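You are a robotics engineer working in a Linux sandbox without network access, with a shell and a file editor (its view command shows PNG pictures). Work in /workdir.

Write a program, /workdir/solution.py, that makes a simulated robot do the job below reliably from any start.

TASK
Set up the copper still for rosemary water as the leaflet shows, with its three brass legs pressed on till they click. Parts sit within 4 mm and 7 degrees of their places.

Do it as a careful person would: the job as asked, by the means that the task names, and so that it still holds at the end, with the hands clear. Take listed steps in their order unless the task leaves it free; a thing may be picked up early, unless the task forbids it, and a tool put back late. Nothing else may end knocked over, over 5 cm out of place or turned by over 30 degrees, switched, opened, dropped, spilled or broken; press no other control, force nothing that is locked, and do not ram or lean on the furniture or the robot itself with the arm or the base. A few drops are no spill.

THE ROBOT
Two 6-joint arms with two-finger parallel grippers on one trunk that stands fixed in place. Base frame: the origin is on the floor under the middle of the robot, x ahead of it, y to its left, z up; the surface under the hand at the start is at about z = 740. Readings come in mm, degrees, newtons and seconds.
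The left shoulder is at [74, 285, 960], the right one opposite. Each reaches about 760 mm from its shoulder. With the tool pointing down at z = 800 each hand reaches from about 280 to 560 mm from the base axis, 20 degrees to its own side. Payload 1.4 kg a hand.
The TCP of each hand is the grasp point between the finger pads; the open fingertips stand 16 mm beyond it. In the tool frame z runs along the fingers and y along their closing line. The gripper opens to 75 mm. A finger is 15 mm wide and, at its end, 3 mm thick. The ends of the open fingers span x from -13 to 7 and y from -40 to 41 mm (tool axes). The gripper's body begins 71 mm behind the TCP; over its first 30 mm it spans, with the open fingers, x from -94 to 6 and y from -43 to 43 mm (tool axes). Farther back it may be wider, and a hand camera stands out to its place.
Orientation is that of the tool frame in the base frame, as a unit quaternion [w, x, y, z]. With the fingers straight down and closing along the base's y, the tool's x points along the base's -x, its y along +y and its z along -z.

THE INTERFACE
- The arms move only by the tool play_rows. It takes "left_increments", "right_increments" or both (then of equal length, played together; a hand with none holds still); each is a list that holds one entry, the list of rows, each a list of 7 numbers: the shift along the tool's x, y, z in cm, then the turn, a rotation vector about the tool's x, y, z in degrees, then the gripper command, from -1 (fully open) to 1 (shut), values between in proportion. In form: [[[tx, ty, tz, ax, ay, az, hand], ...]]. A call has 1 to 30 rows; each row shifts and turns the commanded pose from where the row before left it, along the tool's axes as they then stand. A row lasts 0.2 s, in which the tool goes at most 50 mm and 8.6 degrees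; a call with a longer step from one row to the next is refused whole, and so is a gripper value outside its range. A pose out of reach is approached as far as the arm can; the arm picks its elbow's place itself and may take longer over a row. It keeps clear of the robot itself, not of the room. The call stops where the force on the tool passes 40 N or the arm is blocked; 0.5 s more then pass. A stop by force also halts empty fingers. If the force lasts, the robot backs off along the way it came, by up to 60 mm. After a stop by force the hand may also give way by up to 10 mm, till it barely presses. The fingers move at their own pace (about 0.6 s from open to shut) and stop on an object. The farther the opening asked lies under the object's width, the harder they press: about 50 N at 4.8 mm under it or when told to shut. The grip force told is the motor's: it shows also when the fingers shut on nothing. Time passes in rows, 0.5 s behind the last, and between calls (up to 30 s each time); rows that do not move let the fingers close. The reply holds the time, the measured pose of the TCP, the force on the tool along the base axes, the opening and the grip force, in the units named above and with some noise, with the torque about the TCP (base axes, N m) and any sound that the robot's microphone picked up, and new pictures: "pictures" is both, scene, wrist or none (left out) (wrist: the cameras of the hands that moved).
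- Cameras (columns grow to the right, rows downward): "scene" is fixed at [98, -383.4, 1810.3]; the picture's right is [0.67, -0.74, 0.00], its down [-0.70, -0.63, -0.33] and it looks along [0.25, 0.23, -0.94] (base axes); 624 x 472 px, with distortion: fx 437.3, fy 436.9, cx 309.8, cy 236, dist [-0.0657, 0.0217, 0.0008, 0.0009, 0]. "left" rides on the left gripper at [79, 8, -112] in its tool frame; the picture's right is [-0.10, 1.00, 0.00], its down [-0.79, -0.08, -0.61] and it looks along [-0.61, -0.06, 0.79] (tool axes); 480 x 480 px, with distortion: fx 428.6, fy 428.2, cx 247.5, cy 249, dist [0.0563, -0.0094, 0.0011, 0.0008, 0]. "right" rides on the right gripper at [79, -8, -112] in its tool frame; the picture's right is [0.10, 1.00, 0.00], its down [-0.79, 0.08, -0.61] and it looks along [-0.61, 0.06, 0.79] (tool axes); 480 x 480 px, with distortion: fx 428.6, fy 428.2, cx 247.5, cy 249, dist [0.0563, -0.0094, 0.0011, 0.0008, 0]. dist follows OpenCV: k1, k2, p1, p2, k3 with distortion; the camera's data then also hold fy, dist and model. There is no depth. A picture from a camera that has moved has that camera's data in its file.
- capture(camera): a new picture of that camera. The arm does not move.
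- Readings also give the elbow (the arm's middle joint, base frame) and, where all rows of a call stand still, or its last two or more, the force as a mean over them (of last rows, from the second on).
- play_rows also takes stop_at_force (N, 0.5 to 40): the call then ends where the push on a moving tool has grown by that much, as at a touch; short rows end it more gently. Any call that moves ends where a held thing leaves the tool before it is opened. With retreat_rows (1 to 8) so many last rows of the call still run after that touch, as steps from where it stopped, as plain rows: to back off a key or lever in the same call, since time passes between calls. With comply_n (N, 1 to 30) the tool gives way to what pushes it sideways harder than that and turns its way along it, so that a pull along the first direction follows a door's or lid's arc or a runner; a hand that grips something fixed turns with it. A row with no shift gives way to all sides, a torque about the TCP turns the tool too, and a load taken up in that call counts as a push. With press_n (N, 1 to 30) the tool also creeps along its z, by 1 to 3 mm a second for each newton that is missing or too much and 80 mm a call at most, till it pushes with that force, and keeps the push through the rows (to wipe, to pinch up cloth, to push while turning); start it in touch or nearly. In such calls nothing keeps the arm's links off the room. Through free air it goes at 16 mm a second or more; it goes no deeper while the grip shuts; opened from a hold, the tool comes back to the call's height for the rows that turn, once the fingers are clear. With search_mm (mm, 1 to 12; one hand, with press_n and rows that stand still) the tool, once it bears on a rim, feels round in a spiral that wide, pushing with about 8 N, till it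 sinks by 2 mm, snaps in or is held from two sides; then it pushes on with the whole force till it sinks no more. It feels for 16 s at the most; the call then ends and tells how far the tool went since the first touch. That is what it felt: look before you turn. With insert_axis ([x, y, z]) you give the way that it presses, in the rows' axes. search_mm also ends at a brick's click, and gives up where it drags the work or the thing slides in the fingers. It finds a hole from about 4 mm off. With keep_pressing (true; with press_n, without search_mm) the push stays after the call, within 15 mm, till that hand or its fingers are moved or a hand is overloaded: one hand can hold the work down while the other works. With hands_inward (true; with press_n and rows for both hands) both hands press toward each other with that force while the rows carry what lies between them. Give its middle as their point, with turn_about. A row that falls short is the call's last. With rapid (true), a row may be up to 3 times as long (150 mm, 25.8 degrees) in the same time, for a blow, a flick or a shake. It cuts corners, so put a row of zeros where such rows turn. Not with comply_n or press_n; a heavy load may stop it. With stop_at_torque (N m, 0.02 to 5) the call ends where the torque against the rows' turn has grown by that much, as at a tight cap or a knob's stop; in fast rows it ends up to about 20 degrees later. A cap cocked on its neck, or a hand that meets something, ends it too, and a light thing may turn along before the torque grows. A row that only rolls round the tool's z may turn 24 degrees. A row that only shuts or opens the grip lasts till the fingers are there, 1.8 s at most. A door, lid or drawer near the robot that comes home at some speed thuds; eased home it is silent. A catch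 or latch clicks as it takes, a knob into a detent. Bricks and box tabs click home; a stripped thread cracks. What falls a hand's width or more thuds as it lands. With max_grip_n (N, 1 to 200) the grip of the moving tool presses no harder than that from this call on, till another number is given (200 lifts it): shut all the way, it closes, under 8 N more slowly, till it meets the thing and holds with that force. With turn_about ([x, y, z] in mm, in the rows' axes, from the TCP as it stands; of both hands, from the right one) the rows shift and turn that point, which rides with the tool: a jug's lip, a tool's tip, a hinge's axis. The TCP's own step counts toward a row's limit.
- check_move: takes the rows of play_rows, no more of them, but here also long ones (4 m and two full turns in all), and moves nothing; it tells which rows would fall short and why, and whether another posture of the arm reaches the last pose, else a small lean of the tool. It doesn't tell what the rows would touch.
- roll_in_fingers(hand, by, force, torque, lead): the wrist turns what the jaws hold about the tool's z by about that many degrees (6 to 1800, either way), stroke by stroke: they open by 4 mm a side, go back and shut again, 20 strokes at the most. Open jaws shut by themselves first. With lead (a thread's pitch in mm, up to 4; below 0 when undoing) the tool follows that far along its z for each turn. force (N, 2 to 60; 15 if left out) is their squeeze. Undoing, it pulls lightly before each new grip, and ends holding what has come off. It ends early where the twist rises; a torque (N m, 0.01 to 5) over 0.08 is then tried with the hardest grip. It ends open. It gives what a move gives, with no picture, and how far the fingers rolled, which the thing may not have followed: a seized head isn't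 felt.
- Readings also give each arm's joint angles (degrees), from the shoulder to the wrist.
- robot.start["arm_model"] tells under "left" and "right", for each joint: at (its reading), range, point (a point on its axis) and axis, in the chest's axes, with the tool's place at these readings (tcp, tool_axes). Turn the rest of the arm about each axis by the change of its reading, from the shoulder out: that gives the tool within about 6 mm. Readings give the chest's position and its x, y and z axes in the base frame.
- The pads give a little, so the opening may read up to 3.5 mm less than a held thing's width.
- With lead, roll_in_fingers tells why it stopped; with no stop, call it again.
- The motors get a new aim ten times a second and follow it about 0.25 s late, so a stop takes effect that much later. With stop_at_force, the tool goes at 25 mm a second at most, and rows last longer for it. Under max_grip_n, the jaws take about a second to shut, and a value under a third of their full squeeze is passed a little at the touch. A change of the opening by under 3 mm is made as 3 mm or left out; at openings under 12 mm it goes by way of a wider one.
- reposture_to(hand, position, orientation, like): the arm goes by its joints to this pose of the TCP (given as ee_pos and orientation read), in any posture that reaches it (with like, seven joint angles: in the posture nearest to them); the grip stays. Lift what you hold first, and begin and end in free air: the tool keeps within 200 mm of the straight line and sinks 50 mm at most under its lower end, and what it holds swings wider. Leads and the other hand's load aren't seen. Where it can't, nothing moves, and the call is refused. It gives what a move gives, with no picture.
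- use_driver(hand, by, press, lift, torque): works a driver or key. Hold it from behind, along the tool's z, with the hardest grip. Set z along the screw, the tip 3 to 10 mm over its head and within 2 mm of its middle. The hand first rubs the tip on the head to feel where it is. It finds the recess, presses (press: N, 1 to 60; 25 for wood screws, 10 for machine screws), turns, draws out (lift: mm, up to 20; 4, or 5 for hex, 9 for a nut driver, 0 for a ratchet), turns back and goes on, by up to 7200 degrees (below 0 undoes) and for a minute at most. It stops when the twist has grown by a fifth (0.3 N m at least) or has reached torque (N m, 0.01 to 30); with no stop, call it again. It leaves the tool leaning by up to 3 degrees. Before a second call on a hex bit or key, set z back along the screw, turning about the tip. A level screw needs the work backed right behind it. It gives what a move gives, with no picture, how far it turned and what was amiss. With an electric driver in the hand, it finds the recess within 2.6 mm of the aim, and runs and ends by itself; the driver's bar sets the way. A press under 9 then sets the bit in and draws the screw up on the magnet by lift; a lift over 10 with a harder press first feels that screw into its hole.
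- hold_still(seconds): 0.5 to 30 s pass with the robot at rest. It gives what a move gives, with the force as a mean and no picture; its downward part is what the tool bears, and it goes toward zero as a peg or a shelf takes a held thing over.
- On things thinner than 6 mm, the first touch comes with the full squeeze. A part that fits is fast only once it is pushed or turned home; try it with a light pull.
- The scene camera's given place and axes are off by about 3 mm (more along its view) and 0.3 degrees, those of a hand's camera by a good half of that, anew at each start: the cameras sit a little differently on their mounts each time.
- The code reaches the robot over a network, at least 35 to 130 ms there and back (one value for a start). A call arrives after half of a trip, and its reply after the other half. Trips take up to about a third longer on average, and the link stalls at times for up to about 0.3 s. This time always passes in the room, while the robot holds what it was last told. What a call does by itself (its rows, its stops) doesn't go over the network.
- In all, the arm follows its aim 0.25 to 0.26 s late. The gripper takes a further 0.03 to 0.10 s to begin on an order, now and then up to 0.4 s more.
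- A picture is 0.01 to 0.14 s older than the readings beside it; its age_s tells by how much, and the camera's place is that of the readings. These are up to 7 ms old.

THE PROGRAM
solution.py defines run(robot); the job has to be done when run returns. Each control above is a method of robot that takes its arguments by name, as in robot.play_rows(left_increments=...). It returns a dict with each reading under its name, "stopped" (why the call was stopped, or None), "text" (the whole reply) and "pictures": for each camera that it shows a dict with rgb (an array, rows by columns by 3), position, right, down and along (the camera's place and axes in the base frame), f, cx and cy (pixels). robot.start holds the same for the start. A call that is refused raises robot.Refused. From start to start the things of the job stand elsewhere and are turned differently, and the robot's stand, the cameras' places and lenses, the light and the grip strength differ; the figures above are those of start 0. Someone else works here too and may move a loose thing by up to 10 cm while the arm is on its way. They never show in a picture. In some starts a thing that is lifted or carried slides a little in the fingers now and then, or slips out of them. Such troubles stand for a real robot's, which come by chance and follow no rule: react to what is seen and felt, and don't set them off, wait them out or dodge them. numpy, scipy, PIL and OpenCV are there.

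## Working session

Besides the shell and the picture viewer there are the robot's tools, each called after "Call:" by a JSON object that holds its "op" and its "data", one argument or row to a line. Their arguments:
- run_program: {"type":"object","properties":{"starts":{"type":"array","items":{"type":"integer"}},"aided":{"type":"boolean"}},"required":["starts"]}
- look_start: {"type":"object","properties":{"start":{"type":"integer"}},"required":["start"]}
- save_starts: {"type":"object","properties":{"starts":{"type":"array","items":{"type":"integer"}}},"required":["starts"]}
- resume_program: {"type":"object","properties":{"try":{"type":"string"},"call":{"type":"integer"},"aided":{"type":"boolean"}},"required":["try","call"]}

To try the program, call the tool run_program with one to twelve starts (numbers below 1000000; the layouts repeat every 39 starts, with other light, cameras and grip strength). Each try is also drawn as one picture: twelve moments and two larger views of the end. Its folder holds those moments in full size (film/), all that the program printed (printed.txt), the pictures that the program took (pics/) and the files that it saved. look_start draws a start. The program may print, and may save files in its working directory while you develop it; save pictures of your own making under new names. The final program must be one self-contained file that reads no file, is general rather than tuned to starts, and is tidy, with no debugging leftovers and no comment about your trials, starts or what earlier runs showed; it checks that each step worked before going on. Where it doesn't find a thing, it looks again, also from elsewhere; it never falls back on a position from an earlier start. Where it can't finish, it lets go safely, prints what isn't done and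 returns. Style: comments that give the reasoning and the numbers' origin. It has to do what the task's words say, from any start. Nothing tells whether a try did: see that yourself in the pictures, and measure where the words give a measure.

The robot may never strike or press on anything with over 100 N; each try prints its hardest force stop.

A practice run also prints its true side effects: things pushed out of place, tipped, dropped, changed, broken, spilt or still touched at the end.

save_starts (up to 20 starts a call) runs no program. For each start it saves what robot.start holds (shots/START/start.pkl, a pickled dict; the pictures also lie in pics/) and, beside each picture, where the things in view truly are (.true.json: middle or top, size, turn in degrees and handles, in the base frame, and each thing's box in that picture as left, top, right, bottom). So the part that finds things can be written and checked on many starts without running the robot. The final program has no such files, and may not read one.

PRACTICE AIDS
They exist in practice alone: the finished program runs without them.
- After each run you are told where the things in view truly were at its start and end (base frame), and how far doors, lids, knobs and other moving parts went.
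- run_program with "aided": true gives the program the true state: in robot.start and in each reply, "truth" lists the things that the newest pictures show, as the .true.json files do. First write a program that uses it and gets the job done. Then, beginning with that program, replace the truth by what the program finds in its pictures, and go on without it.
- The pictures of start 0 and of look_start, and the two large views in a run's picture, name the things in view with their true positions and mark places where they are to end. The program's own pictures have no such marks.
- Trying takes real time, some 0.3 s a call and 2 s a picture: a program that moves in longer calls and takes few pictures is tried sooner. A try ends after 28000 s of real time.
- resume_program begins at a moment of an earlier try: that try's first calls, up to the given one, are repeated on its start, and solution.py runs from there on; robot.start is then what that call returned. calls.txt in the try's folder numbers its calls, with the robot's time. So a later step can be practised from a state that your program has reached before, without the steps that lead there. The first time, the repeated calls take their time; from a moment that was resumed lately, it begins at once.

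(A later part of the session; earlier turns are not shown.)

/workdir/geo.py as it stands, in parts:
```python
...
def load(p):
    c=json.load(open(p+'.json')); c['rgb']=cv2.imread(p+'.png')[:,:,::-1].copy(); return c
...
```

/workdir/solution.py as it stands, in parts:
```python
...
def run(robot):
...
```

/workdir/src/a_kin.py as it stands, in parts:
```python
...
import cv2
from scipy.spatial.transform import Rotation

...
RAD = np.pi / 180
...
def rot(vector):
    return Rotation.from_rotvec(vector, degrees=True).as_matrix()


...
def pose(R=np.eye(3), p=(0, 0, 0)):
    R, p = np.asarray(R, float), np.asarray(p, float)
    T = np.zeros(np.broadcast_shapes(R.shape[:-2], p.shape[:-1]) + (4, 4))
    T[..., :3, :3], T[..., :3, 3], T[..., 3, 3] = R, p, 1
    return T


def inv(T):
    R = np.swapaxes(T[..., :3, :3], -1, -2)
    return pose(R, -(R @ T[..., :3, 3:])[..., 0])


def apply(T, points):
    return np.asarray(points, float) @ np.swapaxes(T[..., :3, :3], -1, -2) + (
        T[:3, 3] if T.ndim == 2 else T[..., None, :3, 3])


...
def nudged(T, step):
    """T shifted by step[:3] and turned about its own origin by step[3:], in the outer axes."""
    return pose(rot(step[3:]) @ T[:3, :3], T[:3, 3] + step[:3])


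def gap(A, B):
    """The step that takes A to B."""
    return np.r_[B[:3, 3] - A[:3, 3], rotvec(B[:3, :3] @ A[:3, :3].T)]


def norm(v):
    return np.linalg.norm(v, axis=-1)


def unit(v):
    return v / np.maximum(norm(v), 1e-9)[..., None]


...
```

```bash
cd /workdir; cat > src/b_shape.py <<'E'


# ----------------------------------------------------------------------------------------------
# Shapes: turned pieces and boxes, which can be hit by rays and give the edges seen from a point.
# ----------------------------------------------------------------------------------------------
(MAT, TABLE, WOOD, COPPER, BRASS, RED, BLUE, STEEL, BLACK, WHITE, HERB, OTHER) = range(12)


class Lathe:
    """A profile of (radius, height[, material]) corners turned about the z axis of `at`.

    It runs outward along the foot, up the outside and inward over the top. A material holds
    from its corner on. A plain piece shows no edge but its silhouette."""

    def __init__(self, *corners, at=np.eye(4), plain=False):
        self.at, self.plain = at, plain
        self.rz = np.array([c[:2] for c in corners], float)
        materials = [corners[0][2]]
        for corner in corners[1:-1]:
            materials.append(corner[2] if len(corner) > 2 else materials[-1])
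        self.material = np.array(materials)


class Box:
    def __init__(self, low, high, material):
        self.low, self.high, self.material = np.array(low, float), np.array(high, float), material


class Shape:
    SPACING = 1.5       # mm between edge samples: about 4 px at the fingers

    def __init__(self, *pieces):
        self.boxes = [p for p in pieces if isinstance(p, Box)]
        self.lathes = [p for p in pieces if isinstance(p, Lathe)]
        strips = [(p.at[:3, 3], p.at[:3, 2], p.rz[i], p.rz[i + 1], p.material[i])
                  for p in self.lathes for i in range(len(p.material))]
        self.origin, self.axis, self.start, self.end, self.material = map(np.array, zip(*strips))
        along = unit(self.end - self.start)
        self.normal = np.c_[along[:, 1], -along[:, 0]]
        self._sample_edges()
        self.centre = (self.points.min(0) + self.points.max(0)) / 2
        self.radius = norm(self.points - self.centre).max() + 1

    def _sample_edges(self):
        """Points on all corners' circles and box edges, with the faces that meet there."""
        rows = []
        for piece in self.lathes:
            along = unit(np.diff(piece.rz, axis=0))
            normals = np.c_[along[:, 1], -along[:, 0]]
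            closed = np.allclose(piece.rz[0], piece.rz[-1])
            for i, (r, z) in enumerate(piece.rz[:-1] if closed else piece.rz):
                if r < 0.5:
                    continue
                a, b = (i - 1, i) if closed else (max(i - 1, 0), min(i, len(normals) - 1))
                sharp = not piece.plain and (
                    a == b or normals[a] @ normals[b] < 0.85 or piece.material[a] != piece.material[b])
                turn = np.linspace(0, 2 * np.pi, max(16, int(2 * np.pi * r / self.SPACING)), endpoint=False)
                out = np.c_[np.cos(turn), np.sin(turn), 0 * turn] @ piece.at[:3, :3].T
                up = piece.at[:3, 2]
                rows.append((piece.at[:3, 3] + r * out + z * up, np.cross(up, out),
                             normals[a, 0] * out + normals[a, 1] * up, normals[b, 0] * out + normals[b, 1] * up,
                             np.full(len(out), sharp)))
        for box in self.boxes:
            for k, (i, j) in enumerate(((1, 2), (2, 0), (0, 1))):
                steps = np.arange(box.low[k] + 4, box.high[k] - 3, 3 * self.SPACING)
                for si, sj in ((-1, -1), (-1, 1), (1, -1), (1, 1)):
                    points = np.zeros((len(steps), 3))
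                    points[:, k] = steps
                    points[:, i] = box.high[i] if si > 0 else box.low[i]
                    points[:, j] = box.high[j] if sj > 0 else box.low[j]
                    ones = np.ones((len(steps), 1))
                    rows.append((points, ones * np.eye(3)[k], ones * si * np.eye(3)[i], ones * sj * np.eye(3)[j],
                                 ones[:, 0] > 0))
        self.points, self.tangents, self.face_a, self.face_b, self.sharp = map(np.concatenate, zip(*rows))
        counts = (norm(self.end - self.start) / self.SPACING).round().astype(int) * (self.normal[:, 0] > 0.05)
        self.limb_strip = np.repeat(np.arange(len(counts)), counts)
        self.limb_share = np.concatenate([(np.arange(n) + 0.5) / max(n, 1) for n in counts])

    def edges(self, eye):
        """Points, tangents and whether each is an edge as seen from `eye` (nothing hidden yet)."""
        sight = eye - self.points
        front_a, front_b = np.sum(self.face_a * sight, 1) > 0, np.sum(self.face_b * sight, 1) > 0
        points, tangents, active = [self.points], [self.tangents], [(front_a != front_b) | self.sharp & front_a]
        # A cone's silhouette is the pair of its lines along which the normal is square to the sight.
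        i = self.limb_strip
        axis, (nr, nz), run = self.axis[i], self.normal[i].T, (self.end - self.start)[i]
        r, z = (self.start[i] + self.limb_share[:, None] * run).T
        height = np.sum((eye - self.origin[i]) * axis, 1)
        toward = eye - self.origin[i] - height[:, None] * axis
        cosine = (r - nz * (height - z) / nr) / np.maximum(norm(toward), 1e-6)
        sine = np.sqrt(np.clip(1 - cosine ** 2, 0, 1))
        for sign in (-1, 1):
            out = cosine[:, None] * unit(toward) + sign * sine[:, None] * np.cross(axis, unit(toward))
            points.append(self.origin[i] + r[:, None] * out + z[:, None] * axis)
            tangents.append(unit(run[:, :1] * out + run[:, 1:] * axis))
            active.append(sine > 0)
        return np.concatenate(points), np.concatenate(tangents), np.concatenate(active)

    def hit(self, eye, rays):
        """Distance to, and material of, the first surface along each unit ray from `eye`."""
        distance, material = np.full(len(rays), np.inf), np.full(len(rays), OTHER)
        offset = self.centre - eye
        near = np.flatnonzero(offset @ offset - np.maximum(rays @ offset, 0) ** 2 < self.radius ** 2)
        if not len(near):
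            return distance, material
        rays = rays[near]
        with np.errstate(all="ignore"):
            # On a strip nr * r = k - nz * z; squared, this is a quadratic along the ray.
            (nr, nz), e = self.normal.T, eye - self.origin
            ez, dz = np.sum(e * self.axis, 1), rays @ self.axis.T
            dd, ed, ee = 1 - dz * dz, rays @ e.T - ez * dz, np.sum(e * e, 1) - ez * ez
            k = np.sum(self.normal * self.start, 1) - nz * ez
            a, b, c = nr * nr * dd - (nz * dz) ** 2, nr * nr * ed + k * nz * dz, nr * nr * ee - k * k
            t = (-b - np.sign(nr) * np.sqrt(np.where(nr == 0, 0, b * b - a * c))) / a
            r, z = np.sqrt(ee + t * (2 * ed + t * dd)) - self.start[:, 0], ez + t * dz - self.start[:, 1]
            on = z * nr - r * nz
            t = np.where((t > 0) & (on >= 0) & (on <= norm(self.end - self.start)) & (abs(r * nr + z * nz) < 0.02),
                         t, np.inf)
            best, kind = t.min(1), self.material[t.argmin(1)]
            for box in self.boxes:
                t0, t1 = (box.low - eye) / rays, (box.high - eye) / rays
                enter, leave = np.minimum(t0, t1).max(1), np.maximum(t0, t1).min(1)
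                first = (enter < leave) & (enter > 0) & (enter < best)
                best, kind = np.where(first, enter, best), np.where(first, box.material, kind)
        distance[near], material[near] = best, kind
        return distance, material
E
cat > src/d_pic.py <<'E'


# ----------------------------------------------------------------------------------------------
# Pictures
# ----------------------------------------------------------------------------------------------
# Mean and spread of (log brightness, log red/green, log green/blue) of each material, taken
# relative to the grey gripper in the same picture, which removes exposure and colour cast.
COLOURS = np.array([
    [0.95, -0.14, -0.03, 0.40, 0.04, 0.05],     # mat
    [1.35, 0.05, 0.15, 0.35, 0.04, 0.06],       # table
    [0.50, 0.26, 0.22, 0.40, 0.07, 0.09],       # wood
    [0.60, 0.65, 0.70, 0.70, 0.25, 0.30],       # copper
    [0.50, 0.14, 1.20, 0.60, 0.10, 0.40],       # brass
    [0.60, 0.95, 0.00, 0.50, 0.20, 0.12],       # red
    [0.30, -0.50, -0.85, 0.50, 0.20, 0.25],     # blue
    [0.90, 0.00, 0.00, 0.60, 0.06, 0.08],       # steel
    [-0.40, 0.00, 0.00, 0.40, 0.06, 0.07],      # black
    [1.50, -0.03, -0.04, 0.35, 0.04, 0.05],     # white
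    [0.30, -0.35, 0.35, 0.60, 0.12, 0.20]])     # herb


def colour_features(rgb):
    r, g, b = np.moveaxis(np.log(rgb + 4), -1, 0)      # the 4 keeps the grain of dark pixels small
    return np.stack([np.log(rgb.mean(-1) + 4), r - g, g - b], -1)


def sample(image, uv):
    flat = np.ascontiguousarray(uv.reshape(len(uv), -1, 2), np.float32)
    out = cv2.remap(image, flat, None, cv2.INTER_LINEAR, borderMode=cv2.BORDER_REPLICATE)
    return out.reshape(uv.shape[:-1] + image.shape[2:])


class Picture:
    def __init__(self, data, free):
        """`free` tells, given the picture, which pixels the gripper leaves clear."""
        self.focal = np.array([data["f"], data.get("fy", data["f"])], float)
        self.middle = np.array([data["cx"], data["cy"]], float) - 0.5
        self.dist = np.array(data.get("dist", np.zeros(5)), float)
        raw = np.asarray(data["rgb"], np.float32)
        self.size = np.array(raw.shape[1::-1])
        self.rgb = cv2.GaussianBlur(raw, (0, 0), 0.8)
        self.free, gripper = free(self)
        self.white = colour_features(np.median(self.rgb[gripper], 0))
        self.colour = (colour_features(cv2.GaussianBlur(raw, (0, 0), 1.0)) - self.white).astype(np.float32)
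        self.like = self._likeness()

    def _likeness(self):
        """For each material an image of how well a pixel's colour fits it, 1 for the best fit."""
        fits = []
        for row in COLOURS.astype(np.float32):
            d = (self.colour - row[:3]) / row[3:]
            fits.append((1 + np.sum(d * d, -1) / 5) ** -4 / np.sqrt(row[3:].prod()))
        fits = np.array(fits)
        return np.concatenate([fits / fits.max(0), np.ones_like(fits[:1])]).astype(np.float32)

    def project(self, points):
        """Pixels of points in the camera's frame (OpenCV's lens model)."""
        x, y = np.moveaxis(points[..., :2] / np.maximum(points[..., 2:], 1), -1, 0)
        k1, k2, p1, p2, k3 = self.dist
        rr = np.minimum(x * x + y * y, 2)
        gain = 1 + rr * (k1 + rr * (k2 + rr * k3))
        return np.stack([x * gain + 2 * p1 * x * y + p2 * (rr + 2 * x * x),
                         y * gain + 2 * p2 * x * y + p1 * (rr + 2 * y * y)], -1) * self.focal + self.middle

    def rays(self, uv):
        flat = (uv - self.middle) / self.focal
        points = np.concatenate([flat, np.ones_like(flat[..., :1])], -1)
        for _ in range(3):
            points[..., :2] += (uv - self.project(points)) / self.focal
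        return unit(points)

    def clear(self, uv):
        inside = np.all((uv > 3) & (uv < self.size - 4), -1)
        u, v = np.moveaxis(np.where(inside[..., None], uv + 0.5, 0).astype(int), -1, 0)
        return inside & self.free[v, u]

    def likeness(self, material, uv):
        """The fit of the colour at uv (n, ..., 2) to each row's material (n)."""
        u, v = np.moveaxis(np.clip(uv + 0.5, 0, self.size - 1).astype(int), -1, 0)
        return self.like[material.reshape((-1,) + (1,) * (u.ndim - 1)), v, u]


def trace(scene, rays):
    """Distance, material and index of the first of the (shape, pose in camera) along each ray."""
    distance, material, index = np.full(len(rays), np.inf), np.full(len(rays), OTHER), np.full(len(rays), -1)
    for k, (shape, T) in enumerate(scene):
        d, m = shape.hit(-T[:3, 3] @ T[:3, :3], rays @ T[:3, :3])
        first = d < distance
        distance[first], material[first], index[first] = d[first], m[first], k
    return distance, material, index


class Outline:
    """The visible edges of a shape at pose T in the camera, with the materials on both sides."""

    def __init__(self, picture, shape, T, others, most=450):
        points, tangents, active = shape.edges(-T[:3, 3] @ T[:3, :3])
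        at = apply(T, points)
        uv = picture.project(at)
        keep = np.flatnonzero(active & (at[:, 2] > 30) & picture.clear(uv))
        # Samples closer than 3 px along an edge would only repeat each other.
        stride = max(1.0, 3 * norm(apply(T, shape.centre)) / picture.focal[0] / shape.SPACING * (not shape.boxes),
                     len(keep) / (2 * most))
        keep = keep[np.arange(0, len(keep) - 0.5, stride).astype(int)]
        at, uv = at[keep], uv[keep]
        along = picture.project(at + 0.2 * tangents[keep] @ T[:3, :3].T) - uv
        normal = unit(along)[:, ::-1] * [1, -1]
        rays = picture.rays(np.concatenate([uv, uv - 1.5 * normal, uv + 1.5 * normal]))
        distance, material, index = (a.reshape(3, -1) for a in trace([(shape, T)] + others, rays))
        pixel = norm(at) / picture.focal[0]
        # Hidden: something else lies well before the point, or the point lies inside the shape.
        seen = (distance[0] > norm(at) - 1.0) | (distance[1:].max(0) > norm(at) + 3 * pixel) & (
            distance[0] > norm(at) - 4) & (index[0] == 0)
        seen &= ~np.any((index[1:] > 0) & (distance[1:] < norm(at) - 4), 0) & np.any(index[1:] == 0, 0)
        seen &= norm(along) > 0.05 / pixel
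        self.source = keep[seen]
        self.local, self.uv, self.normal = points[self.source], uv[seen], normal[seen]
        self.material, self.own = material[1:, seen], index[1:, seen] == 0
        with np.errstate(invalid="ignore"):
            self.step = np.nan_to_num(np.clip(distance[2, seen] - distance[1, seen], -99, 99))
        # +1 where the nearer surface ends along the normal: blur shifts such edges all alike.
        self.outward = np.sign(self.step) * (abs(self.step) > 8 * pixel[seen])
        self.strong = self.material[0] != self.material[1]

    def __len__(self):
        return len(self.uv)

    def response(self, picture, uv):
        """Contrast across each edge if it lay at uv (n, ..., 2), and the fit of the colours beside it."""
        shape = (-1,) + (1,) * (uv.ndim - 2)
        normal = self.normal.reshape(shape + (2,))
        before, after = sample(picture.rgb, uv - 0.8 * normal), sample(picture.rgb, uv + 0.8 * normal)
        fit = picture.clear(uv).astype(np.float32)
        for k, sign in enumerate((-1, 1)):
            floor = np.where(self.own[k], 0.12, 0.35).reshape(shape)     # the background is less certain
            fit = fit * (floor + (1 - floor) * np.sqrt(picture.likeness(self.material[k], uv + sign * 2 * normal)))
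        return norm(after - before), before.mean(-1) + after.mean(-1), fit

    def strength(self, contrast, level):
        """0 to 1: a step of a twentieth of the brightness counts half."""
        contrast = contrast / (0.05 * level / 2 * 3 ** 0.5 + 2.5)
        return contrast ** 2 / (1 + contrast ** 2)

    def candidates(self, picture, reach):
        """Along each normal, the offsets (px) of the peaks of contrast and their merits."""
        s = np.arange(-reach, reach + 0.1, 0.5)
        contrast, level, fit = self.response(picture, self.uv[:, None] + s[:, None] * self.normal[:, None])
        a, b, c = contrast[:, :-2], contrast[:, 1:-1], contrast[:, 2:]
        offset = s[1:-1] + np.clip(0.25 * (c - a) / np.maximum(2 * b - a - c, 1e-6), -0.25, 0.25)
        merit = ((b > a) & (b >= c)) * (self.strength(contrast, level) * fit)[:, 1:-1]
        order = np.argsort(-merit, 1)[:, :8]
        return np.take_along_axis(offset, order, 1), np.take_along_axis(merit, order, 1)

    def jacobian(self, picture, T):
        """Pixels along each normal for a step of the pose."""
        at = apply(T, self.local)
        flat = self.normal * picture.focal / at[:, 2:]
        shift = np.c_[flat, -np.sum(flat * at[:, :2], 1) / at[:, 2]]
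        return np.c_[shift, np.cross(at - T[:3, 3], shift) * RAD]
E
cat > exp/t_fit.py <<'E'
class Fit: pass
def fit_pose(picture,shape,T0,S,others,search=True,start=None):
    """T0,S prior"""
    S=S+np.eye(6)*1e-6
    Si=np.linalg.inv(S)
    x=np.zeros(6) if start is None else gap(T0,start)
    T=nudged(T0,x)
    o=Outline(picture,shape,T,others)
    if len(o)<12: return None
    if search:
        at=apply(T,o.local).mean(0)
        e=np.eye(6)*0.01
        loc=apply(inv(T),at)
        G=np.array([(picture.project(apply(nudged(T,k),loc))-picture.project(at))/0.01 for k in e]).T
        C=G@S@G.T+np.eye(2)*0.5
        sd=np.sqrt(np.diag(C))
        if sd.max()>1.5:
            step=max(1.0,np.sqrt(sd.prod())/9)
            gu,gv=np.meshgrid(*[np.arange(-3.5*s,3.5*s,step) for s in sd])
            grid=np.c_[gu.ravel(),gv.ravel()]
            m=np.sum(grid@np.linalg.inv(C)*grid,1);grid,m=grid[m<12],m[m<12]
            c,l,f=o.response(picture,o.uv[:,None]+grid)
            w=np.where(o.strong,1,0.4)
            sc=w@(o.strength(c,l)*f)/w.sum()*(1-0.01*m)
            d=grid[sc.argmax()]
            x=x+S@G.T@np.linalg.solve(C,d)
    for reach,sigmas in ((10,(5,3.5,2.5)),(6,(2.5,1.8,1.2)),(3,(1.0,0.7,0.7))):
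        T=nudged(T0,x);o=Outline(picture,shape,T,others)
        if len(o)<12: return None
        off,merit=o.candidates(picture,reach);J=o.jacobian(picture,T);dx=np.zeros(6)
        for sg in sigmas:
            for _ in range(3):
                e=off-(J@dx)[:,None]
                w=merit*np.exp(-0.5*(e/sg)**2);w/=w.sum(1,keepdims=True)+0.1
                ws=w.sum(1);tg=(w*off).sum(1)/np.maximum(ws,1e-9)
                W=ws*np.where(o.strong,1,0.5)/sg**2/2
                H=J.T@(W[:,None]*J)
                dx=np.linalg.solve(H+Si,J.T@(W*tg)-Si@x)
        x=x+dx
    F=Fit();F.T=nudged(T0,x);F.x=x;F.H=H;F.o=o;F.res=tg-J@dx;F.w=ws*np.where(o.strong,1,0.5);F.J=J;F.T1=T;F.tg=tg
    F.quality=float(np.average(ws,weights=np.where(o.strong,1,0.3)));F.n=len(o)
    return F
E
cat > exp/t_models.py <<'E'
def m_plinth(p):
    def ring(x,ro,ri,rc,h): return Lathe((ro,p['top'],STEEL),(ro,h),(rc,h),(ri,h-(rc-ri)*p['slope']),(ri,p['top']),at=pose(p=(x,0,0)))
    def pin(a): return Lathe((p['pr'],p['top'],STEEL),(p['pr'],p['ph']-p['pc']),(p['pt'],p['ph']),(0,p['ph']),at=pose(p=(p['sx']+p['R']*np.cos(a*RAD),p['R']*np.sin(a*RAD),0)))
    return Shape(Box((-p['L'],-p['W'],0),(p['L'],p['W'],p['top']),WOOD),ring(p['bx'],p['bo'],p['bi'],p['bc'],p['bh']),ring(p['sx'],p['so'],p['si'],p['sc'],p['sh']),pin(0),pin(120),pin(240))
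P_plinth=dict(L=135,W=65,top=22,bx=-70,bo=46,bi=41,bc=43,bh=28,sx=65,so=22,si=18,sc=19.5,sh=28,slope=1,R=45,pr=4,pt=2.8,ph=32,pc=1.5)
def m_board(p):
    return Shape(Box((-160,-400,0),(160,400,8),MAT),Lathe((1,0,MAT),(1,1),(0,1)))
E
cat > exp/lib.py <<'E'
import pickle,sys,json,glob,time
for f in ('src/a_kin.py','src/b_shape.py','src/d_pic.py','exp/t_fit.py','exp/t_models.py'): exec(open('/workdir/'+f).read())
np.set_printoptions(precision=2,suppress=True,linewidth=200)
def campose(c):
    u,_,v=np.linalg.svd(np.array([c['right'],c['down'],c['along']],float).T);return pose(u@v,c['position'])
def reading(r,h): return pose(Rotation.from_quat(r[h+'_orientation'],scalar_first=True).as_matrix(),r[h+'_ee_pos'])
def crude_free(h):
    def f(pic):
        m=np.zeros((480,480),np.uint8)
        P=[[(0,0),(480,0),(480,170),(350,305),(335,305),(330,230),(335,105),(232,100),(232,40),(138,40),(138,250),(128,288),(112,288),(0,160)]]
        cv2.fillPoly(m,np.array(P),1);m=m[::-1,::-1]
        if h=='left': m=m[:,::-1]
        m=np.ascontiguousarray(m)
        return cv2.dilate(m,np.ones((17,17)))==0,cv2.erode(m,np.ones((31,31)))>0
    return f
def draw(pic,fits,scale=2,gain=1.3):
    im=cv2.resize(np.clip(pic.rgb*gain*np.where(pic.free,1,0.6)[...,None],0,255).astype(np.uint8)[:,:,::-1],None,fx=scale,fy=scale,interpolation=cv2.INTER_CUBIC)
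    for F in fits:
        if F is None: continue
        uv=pic.project(apply(F.T,F.o.local))
        for u,w in zip(uv,F.w):
            cv2.circle(im,tuple(int(v) for v in ((u+0.5)*scale-0.5)*16),int(16*0.8),(0,255,0) if w>0.25 else (255,0,255),-1,cv2.LINE_AA,4)
    return im[::-1,::-1]
E
cat > exp/c1.py <<'E'
exec(open('/workdir/exp/lib.py').read())
L=[l for l in pickle.load(open(sys.argv[1]+'/log.pkl','rb')) if l['tag']=='cal']
ims=[]
sh=m_plinth(P_plinth);bd=m_board(0)
for l in L[1:4]+L[36:39]:
    c=l['r']['pictures'][l['h']];t=time.time();pic=Picture(c,crude_free(l['h']));t1=time.time()
    pl=np.array([t for t in l['r']['truth'] if t['name']=='still plinth'][0]['centre'])
    C=campose(c);Tp=pose(rot([0,0,-90]),[pl[0],pl[1],748]);Tb=pose(p=[pl[0]-35,pl[1],740])
    T0=inv(C)@Tp
    F=fit_pose(pic,sh,T0,np.diag([12,12,12,3,3,3.])**2,[(bd,inv(C)@Tb)])
    print(F.x,F.quality,F.n,t1-t,time.time()-t1)
    ims.append(draw(pic,[F],4/3))
cv2.imwrite('v/o.png',np.vstack([np.hstack(ims[:3]),np.hstack(ims[3:])]))
E
python3 exp/c1.py runs/006_start22
```

```text
[ 1.14 11.59 12.32 -0.99 -1.24  2.31] 0.6539329811056049 897 0.09542560577392578 0.6331813335418701
[-12.97  -6.04  -2.92   1.5   -1.75   1.52] 0.6491222025460335 899 0.08167719841003418 0.4816610813140869
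[-15.51   6.79   3.18  -0.26  -1.9    0.84] 0.5517045863835562 896 0.08449506759643555 0.4827418327331543
[ 3.05  9.91  4.6  -1.98  2.15 -1.31] 0.6740088697637273 899 0.07066202163696289 0.459688663482666
[ 3.17 15.33  3.4  -2.62  1.72 -0.74] 0.6555888354802409 897 0.07600164413452148 0.5140881538391113
[ 3.39  6.1   1.81 -1.21  1.39 -1.23] 0.6067006295095342 896 0.08306479454040527 0.49532127380371094
```

View /workdir/v/o.png

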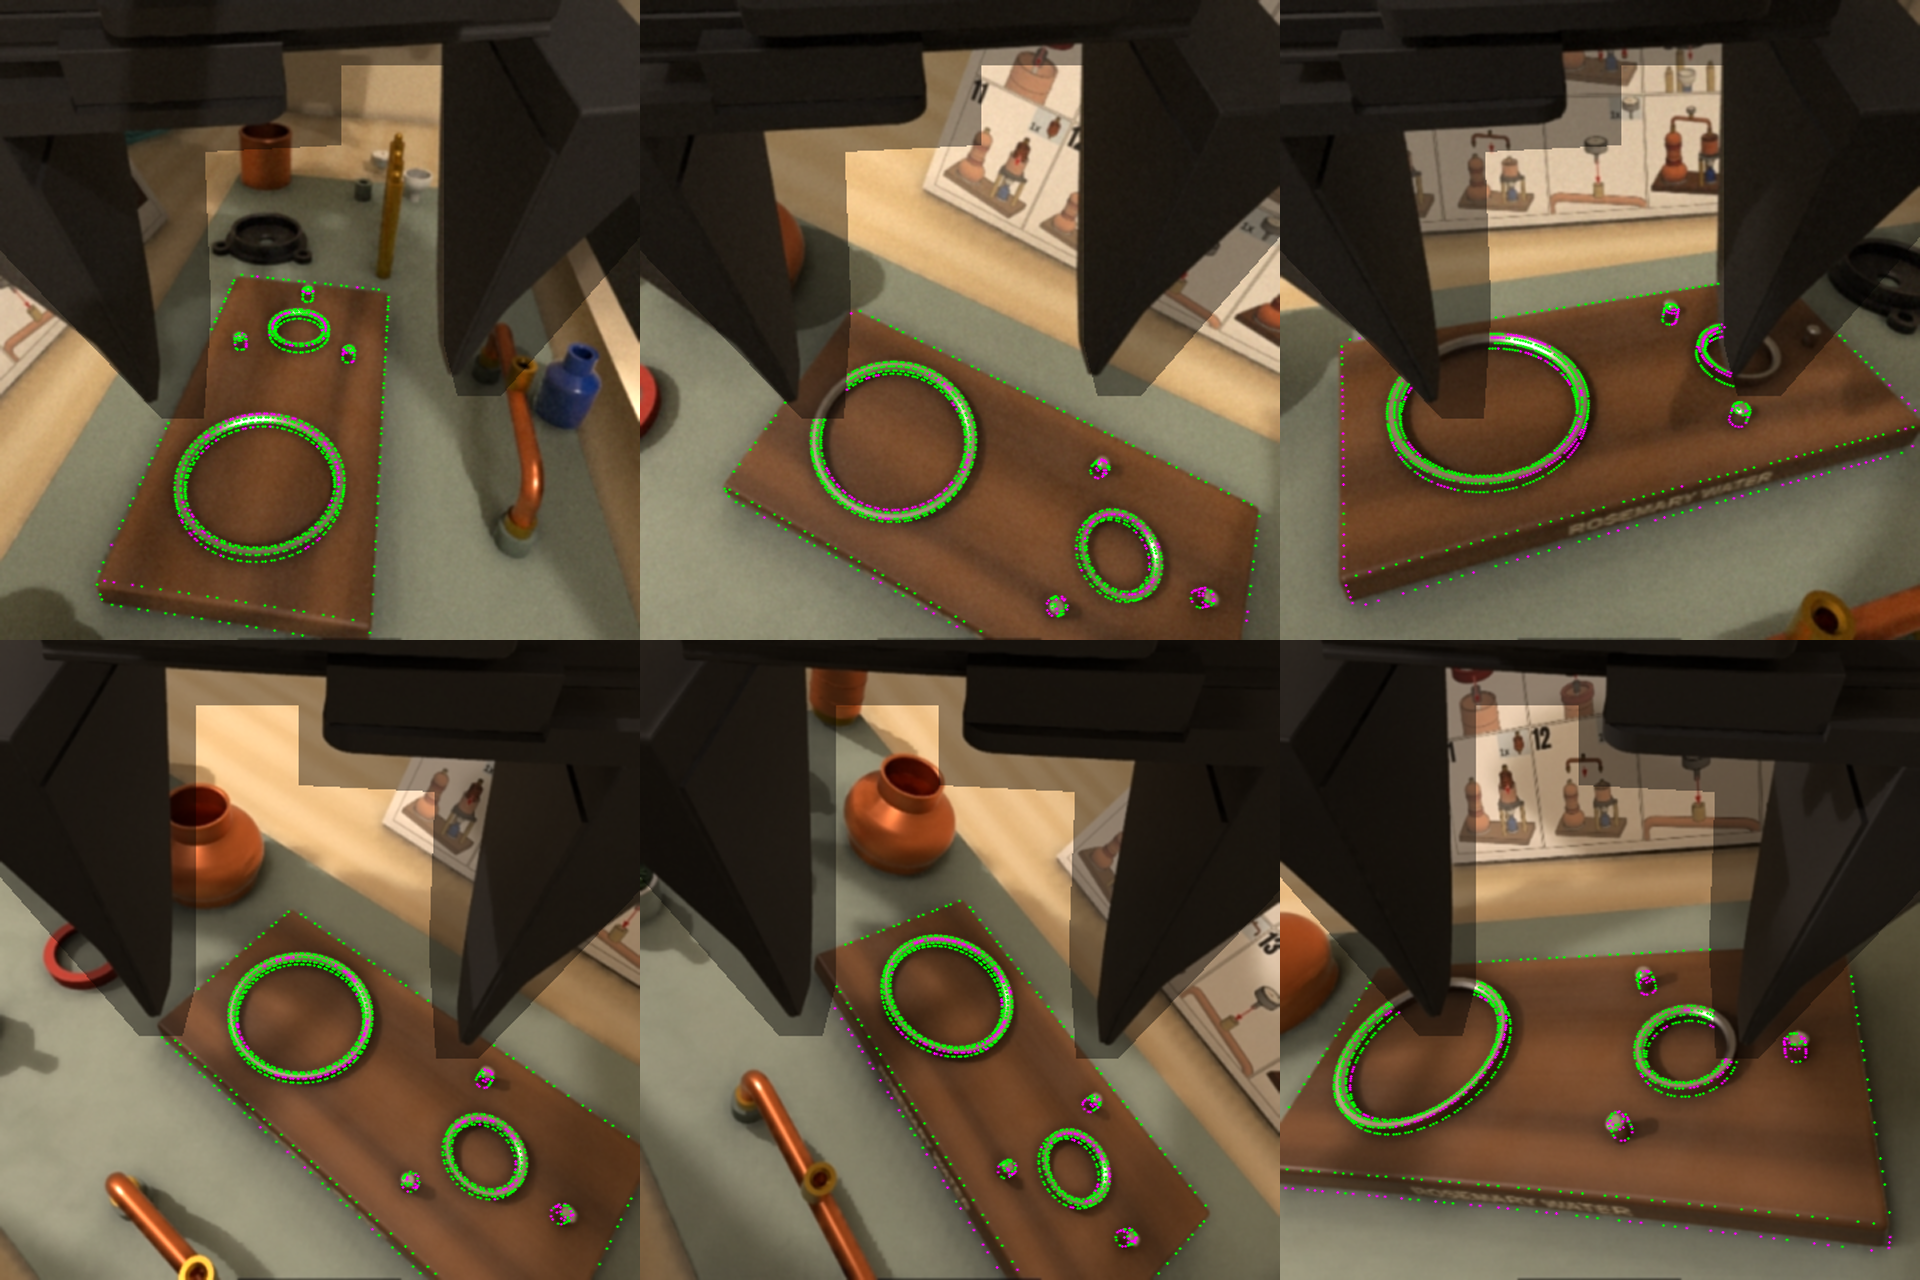

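```bash
cd /workdir; cat > exp/crop.py <<'E'
import cv2,numpy as np,sys
def crop(f,x,y,w,s,gain=1.3,h=None):
    im=cv2.imread(f)[::-1,::-1][y:y+(h or w),x:x+w]
    return np.clip(cv2.resize(im,None,fx=s,fy=s,interpolation=cv2.INTER_CUBIC)*gain,0,255).astype(np.uint8)
E
python3 - <<'E'
exec(open('exp/crop.py').read())
p='runs/004_start15/pics/'
a=crop(p+'005_right.png',80,170,280,3,1.8);b=crop(p+'013_left.png',110,220,280,3)
cv2.imwrite('v/o.png',np.hstack([a,b]))
E
```

```text
Traceback (most recent call last):
  File "<stdin>", line 4, in <module>
ValueError: all the input array dimensions except for the concatenation axis must match exactly, but along dimension 0, the array at index 0 has size 840 and the array at index 1 has size 780
```

View /workdir/v/o.png

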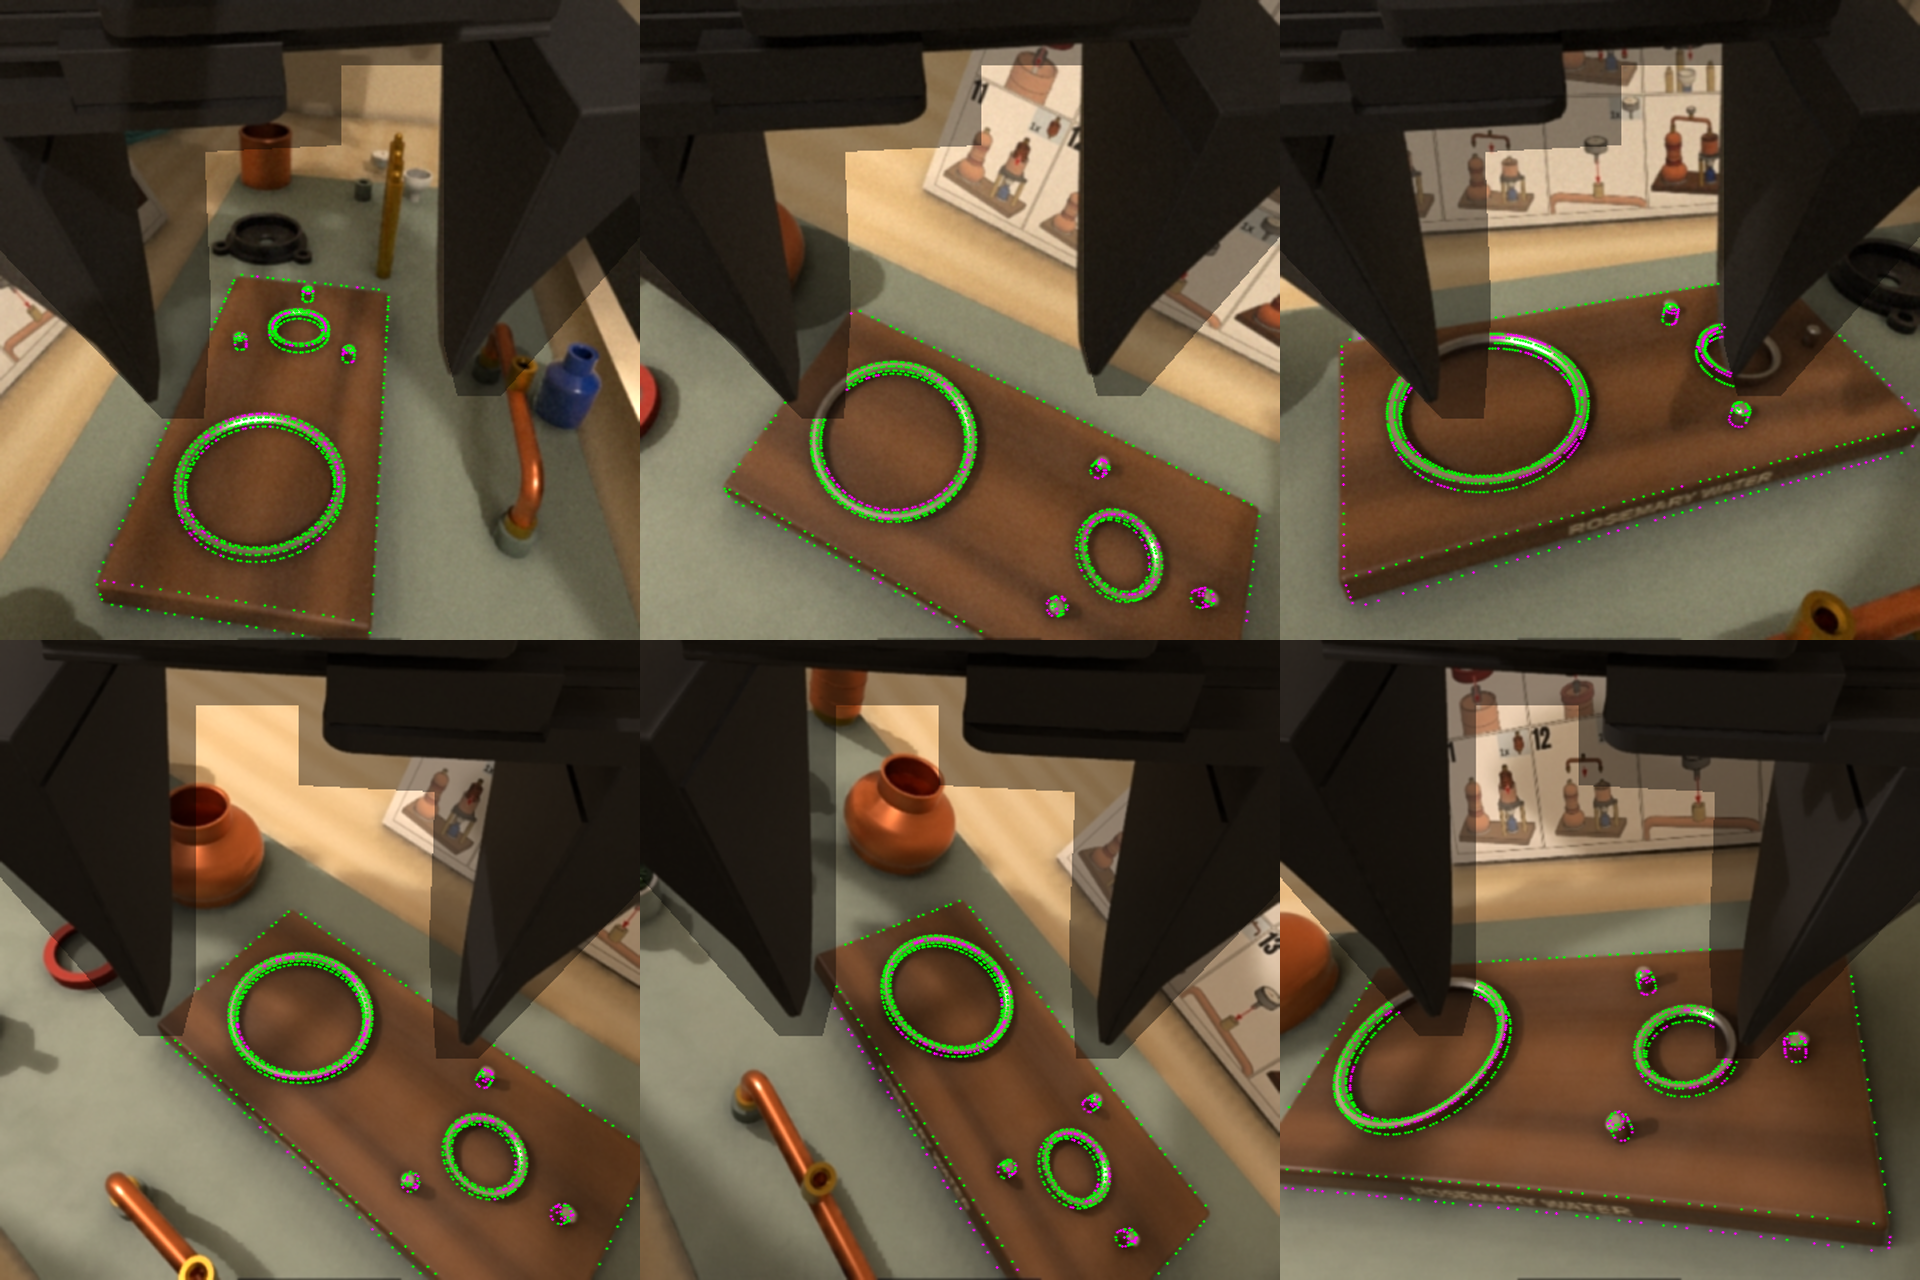

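```bash
cd /workdir; python3 - <<'E'
exec(open('exp/crop.py').read())
p='runs/004_start15/pics/'
a=crop(p+'005_right.png',80,170,280,2.5,1.8,210);b=crop(p+'013_left.png',110,240,280,2.5,1.3,210)
cv2.imwrite('v/o.png',np.hstack([a,b]))
E
```

```text
(no output)
```

View /workdir/v/o.png

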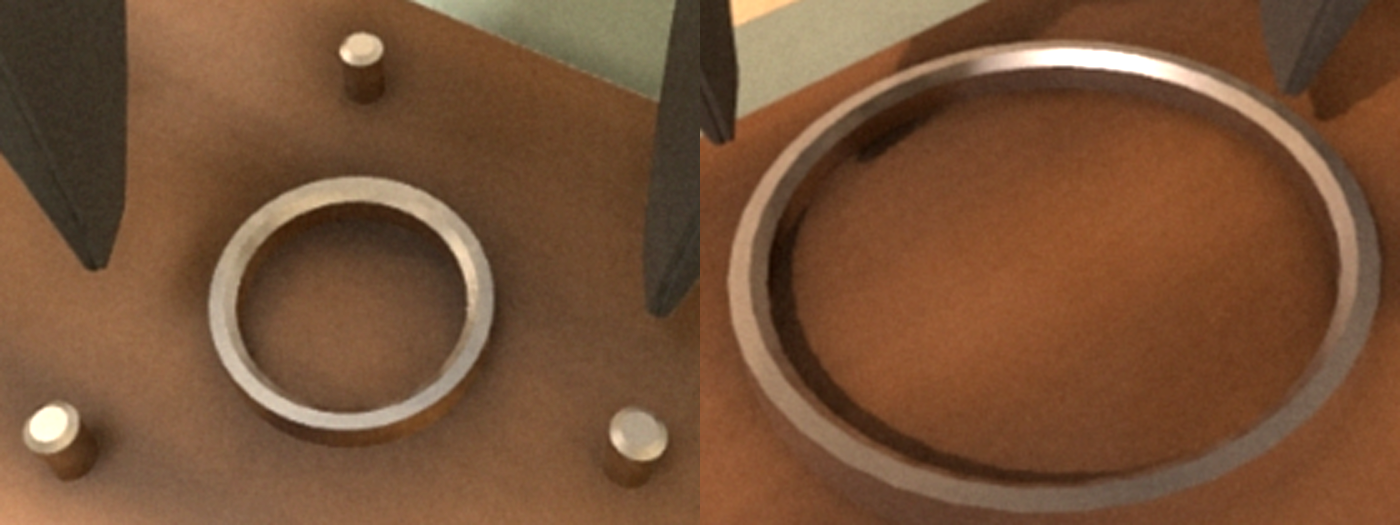

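```bash
cd /workdir; python3 - <<'E'
s=open('src/b_shape.py').read()
s=s.replace('''class Box:
    def __init__(self, low, high, material):
        self.low, self.high, self.material = np.array(low, float), np.array(high, float), material
''','''class Box:
    """A box whose edges are rounded by `radius`."""

    def __init__(self, low, high, material, radius=0.0):
        self.low, self.high = np.array(low, float), np.array(high, float)
        self.material, self.radius = material, radius
''')
s=s.replace('''                             np.full(len(out), sharp)))''','''                             np.full(len(out), sharp), np.zeros(len(out))))''')
s=s.replace('''                steps = np.arange(box.low[k] + 4, box.high[k] - 3, 3 * self.SPACING)
''','''                low, high = box.low + box.radius, box.high - box.radius
                steps = np.linspace(low[k], high[k], 2 + int((box.high - box.low)[k] / 3 / self.SPACING + 0.25))[1:-1]
''')
s=s.replace('''box.high[i] if si > 0 else box.low[i]''','high[i] if si > 0 else low[i]').replace('''box.high[j] if sj > 0 else box.low[j]''','high[j] if sj > 0 else low[j]')
s=s.replace('''                                 ones[:, 0] > 0))
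        self.points, self.tangents, self.face_a, self.face_b, self.sharp = map(np.concatenate, zip(*rows))''','''                                 np.full(len(steps), False), np.full(len(steps), box.radius)))
        self.points, self.tangents, self.face_a, self.face_b, self.sharp, self.rounding = map(
            np.concatenate, zip(*rows))''')
s=s.replace('''        points, tangents, active = [self.points], [self.tangents], [(front_a != front_b) | self.sharp & front_a]
''','''        rim = unit(np.cross(self.tangents, sight))
        rim *= (self.rounding * np.sign(np.sum(rim * (self.face_a + self.face_b), 1)))[:, None]
        points, tangents = [self.points + rim], [self.tangents]
        active = [(front_a != front_b) | self.sharp & front_a]
''')
s=s.replace('''t0, t1 = (box.low - eye) / rays, (box.high - eye) / rays''','''t0, t1 = (box.low + box.radius / 4 - eye) / rays, (box.high - box.radius / 4 - eye) / rays''')
open('src/b_shape.py','w').write(s)
s=open('src/d_pic.py').read()
s=s.replace('''        seen &= norm(along) > 0.05 / pixel
''','''        seen &= norm(along) > 0.05 / pixel
        # A faint edge (one material) right beside a plain one (two materials) would snap to that.
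        strong = material[1] != material[2]
        if np.any(seen & strong):
            seen &= strong | (cKDTree(uv[seen & strong]).query(uv)[0] > 3.5)
''')
open('src/d_pic.py','w').write(s)
s=open('src/a_kin.py').read()
s=s.replace("from scipy.spatial.transform","from scipy.spatial import cKDTree\nfrom scipy.spatial.transform")
open('src/a_kin.py','w').write(s)
s=open('exp/t_models.py').read()
s=s.replace("Lathe((ro,p['top'],STEEL),(ro,h),(rc,h),(ri,h-(rc-ri)*p['slope']),(ri,p['top'])","Lathe((ro,p['top'],WOOD),(ro,h,STEEL),(rc,h),(ri,h-(rc-ri)*p['slope'],WOOD),(ri,p['top'])")
s=s.replace("Lathe((p['pr'],p['top'],STEEL),(p['pr'],p['ph']-p['pc'])","Lathe((p['pr'],p['top'],WOOD),(p['pr'],p['ph']-p['pc'],STEEL)")
s=s.replace("p['top']),WOOD),ring","p['top']),WOOD,p['rr']),ring").replace("P_plinth=dict(","P_plinth=dict(rr=2,")
s=s.replace("(160,400,8),MAT)","(160,400,8),MAT,1.5)")
open('exp/t_models.py','w').write(s)
E
cat >> exp/lib.py <<'E'
def shape_ba(model,P,views,fixed=(),iters=4,prior=2.0,verbose=True):
    """views: dicts pic,T0,S,others(list or fn of T),T"""
    P=dict(P);keys=[k for k in P if k not in fixed];P0=dict(P)
    for it in range(iters):
        sh=model(P);pert=[]
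        for k in keys:
            for eps in (1e-4,-1e-4):
                s2=model({**P,k:P[k]+eps})
                if len(s2.points)==len(sh.points) and len(s2.limb_strip)==len(sh.limb_strip): break
            else: s2=None
            pert.append((s2,eps))
        A=np.eye(len(keys))/prior**2;b=np.array([P0[k]-P[k] for k in keys])/prior**2;qs=[];rs=[]
        for v in views:
            F=fit_pose(v['pic'],sh,v['T0'],v['S'],v['others'],search=v.get('T') is None,start=v.get('T'))
            v['F']=F
            if F is None: continue
            v['T']=F.T;qs.append(F.quality)
            if F.quality<0.3: continue
            eye=-F.T1[:3,3]@F.T1[:3,:3];base=sh.edges(eye)[0][F.o.source]
            G=np.array([np.sum(F.J[:,:3]*(((s2.edges(eye)[0][F.o.source]-base)/eps)@F.T1[:3,:3].T),1) if s2 is not None else np.zeros(len(base)) for s2,eps in pert]).T
            W=F.w/0.7**2/2;Si=np.linalg.inv(v['S']+np.eye(6)*1e-6)
            Hp=F.J.T@(W[:,None]*F.J)+Si;Hx=G.T@(W[:,None]*F.J)
            A+=G.T@(W[:,None]*G)-Hx@np.linalg.solve(Hp,Hx.T);b+=G.T@(W*F.res)
            rs.append(np.sqrt(np.average(F.res**2,weights=F.w)))
        d=np.linalg.solve(A,b);sd=np.sqrt(np.diag(np.linalg.inv(A)))
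        for k,x in zip(keys,d): P[k]+=float(np.clip(1.4*x,-1.5,1.5))
        if verbose: print(it,'q',np.round([np.mean(qs),np.min(qs)],2),'rms',np.round(np.mean(rs),2),'maxstep',abs(d).max().round(2))
    print('dict('+','.join(f'{k}={P[k]:.1f}' for k in P)+')'); print('weak:',[k for k,s in zip(keys,sd) if s>0.3])
    return P
E
cat > exp/c2.py <<'E'
exec(open('/workdir/exp/lib.py').read())
views=[];bd=m_board(0)
for run in ('runs/006_start22','runs/006_start15'):
  for l in [l for l in pickle.load(open(run+'/log.pkl','rb')) if l['tag']=='cal'][::3]:
    c=l['r']['pictures'][l['h']];pic=Picture(c,crude_free(l['h']))
    pl=np.array([t for t in l['r']['truth'] if t['name']=='still plinth'][0]['centre'])
    C=campose(c);Tp=pose(rot([0,0,-90]),[pl[0],pl[1],748]);Tb=pose(p=[pl[0]-35,pl[1],740])
    views.append(dict(pic=pic,T0=inv(C)@Tp,S=np.diag([12,12,12,3,3,3.])**2,others=[(bd,inv(C)@Tb)]))
P=shape_ba(m_plinth,P_plinth,views,fixed=('L','ph'),iters=10)
cv2.imwrite('v/o.png',np.hstack([draw(v['pic'],[v['F']],2)[300:] for v in (views[1],views[20])]))
E
time python3 exp/c2.py
```

```text
0 q [0.76 0.68] rms 0.54 maxstep 1.52
1 q [0.8  0.75] rms 0.46 maxstep 0.84
2 q [0.82 0.75] rms 0.4 maxstep 0.19
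3 q [0.82 0.75] rms 0.39 maxstep 0.09
4 q [0.82 0.75] rms 0.39 maxstep 0.03
5 q [0.82 0.75] rms 0.4 maxstep 0.03
6 q [0.82 0.75] rms 0.4 maxstep 0.03
7 q [0.82 0.75] rms 0.4 maxstep 0.04
8 q [0.82 0.75] rms 0.4 maxstep 0.05
9 q [0.82 0.75] rms 0.4 maxstep 0.06
dict(rr=2.8,L=135.0,W=64.6,top=19.6,bx=-68.4,bo=45.5,bi=41.1,bc=42.4,bh=26.7,sx=65.7,so=21.5,si=17.9,sc=18.8,sh=26.9,slope=2.3,R=46.0,pr=3.5,pt=2.9,ph=32.0,pc=1.6)
weak: []
real	0m42.101s
user	0m43.658s
sys	0m3.277s
```

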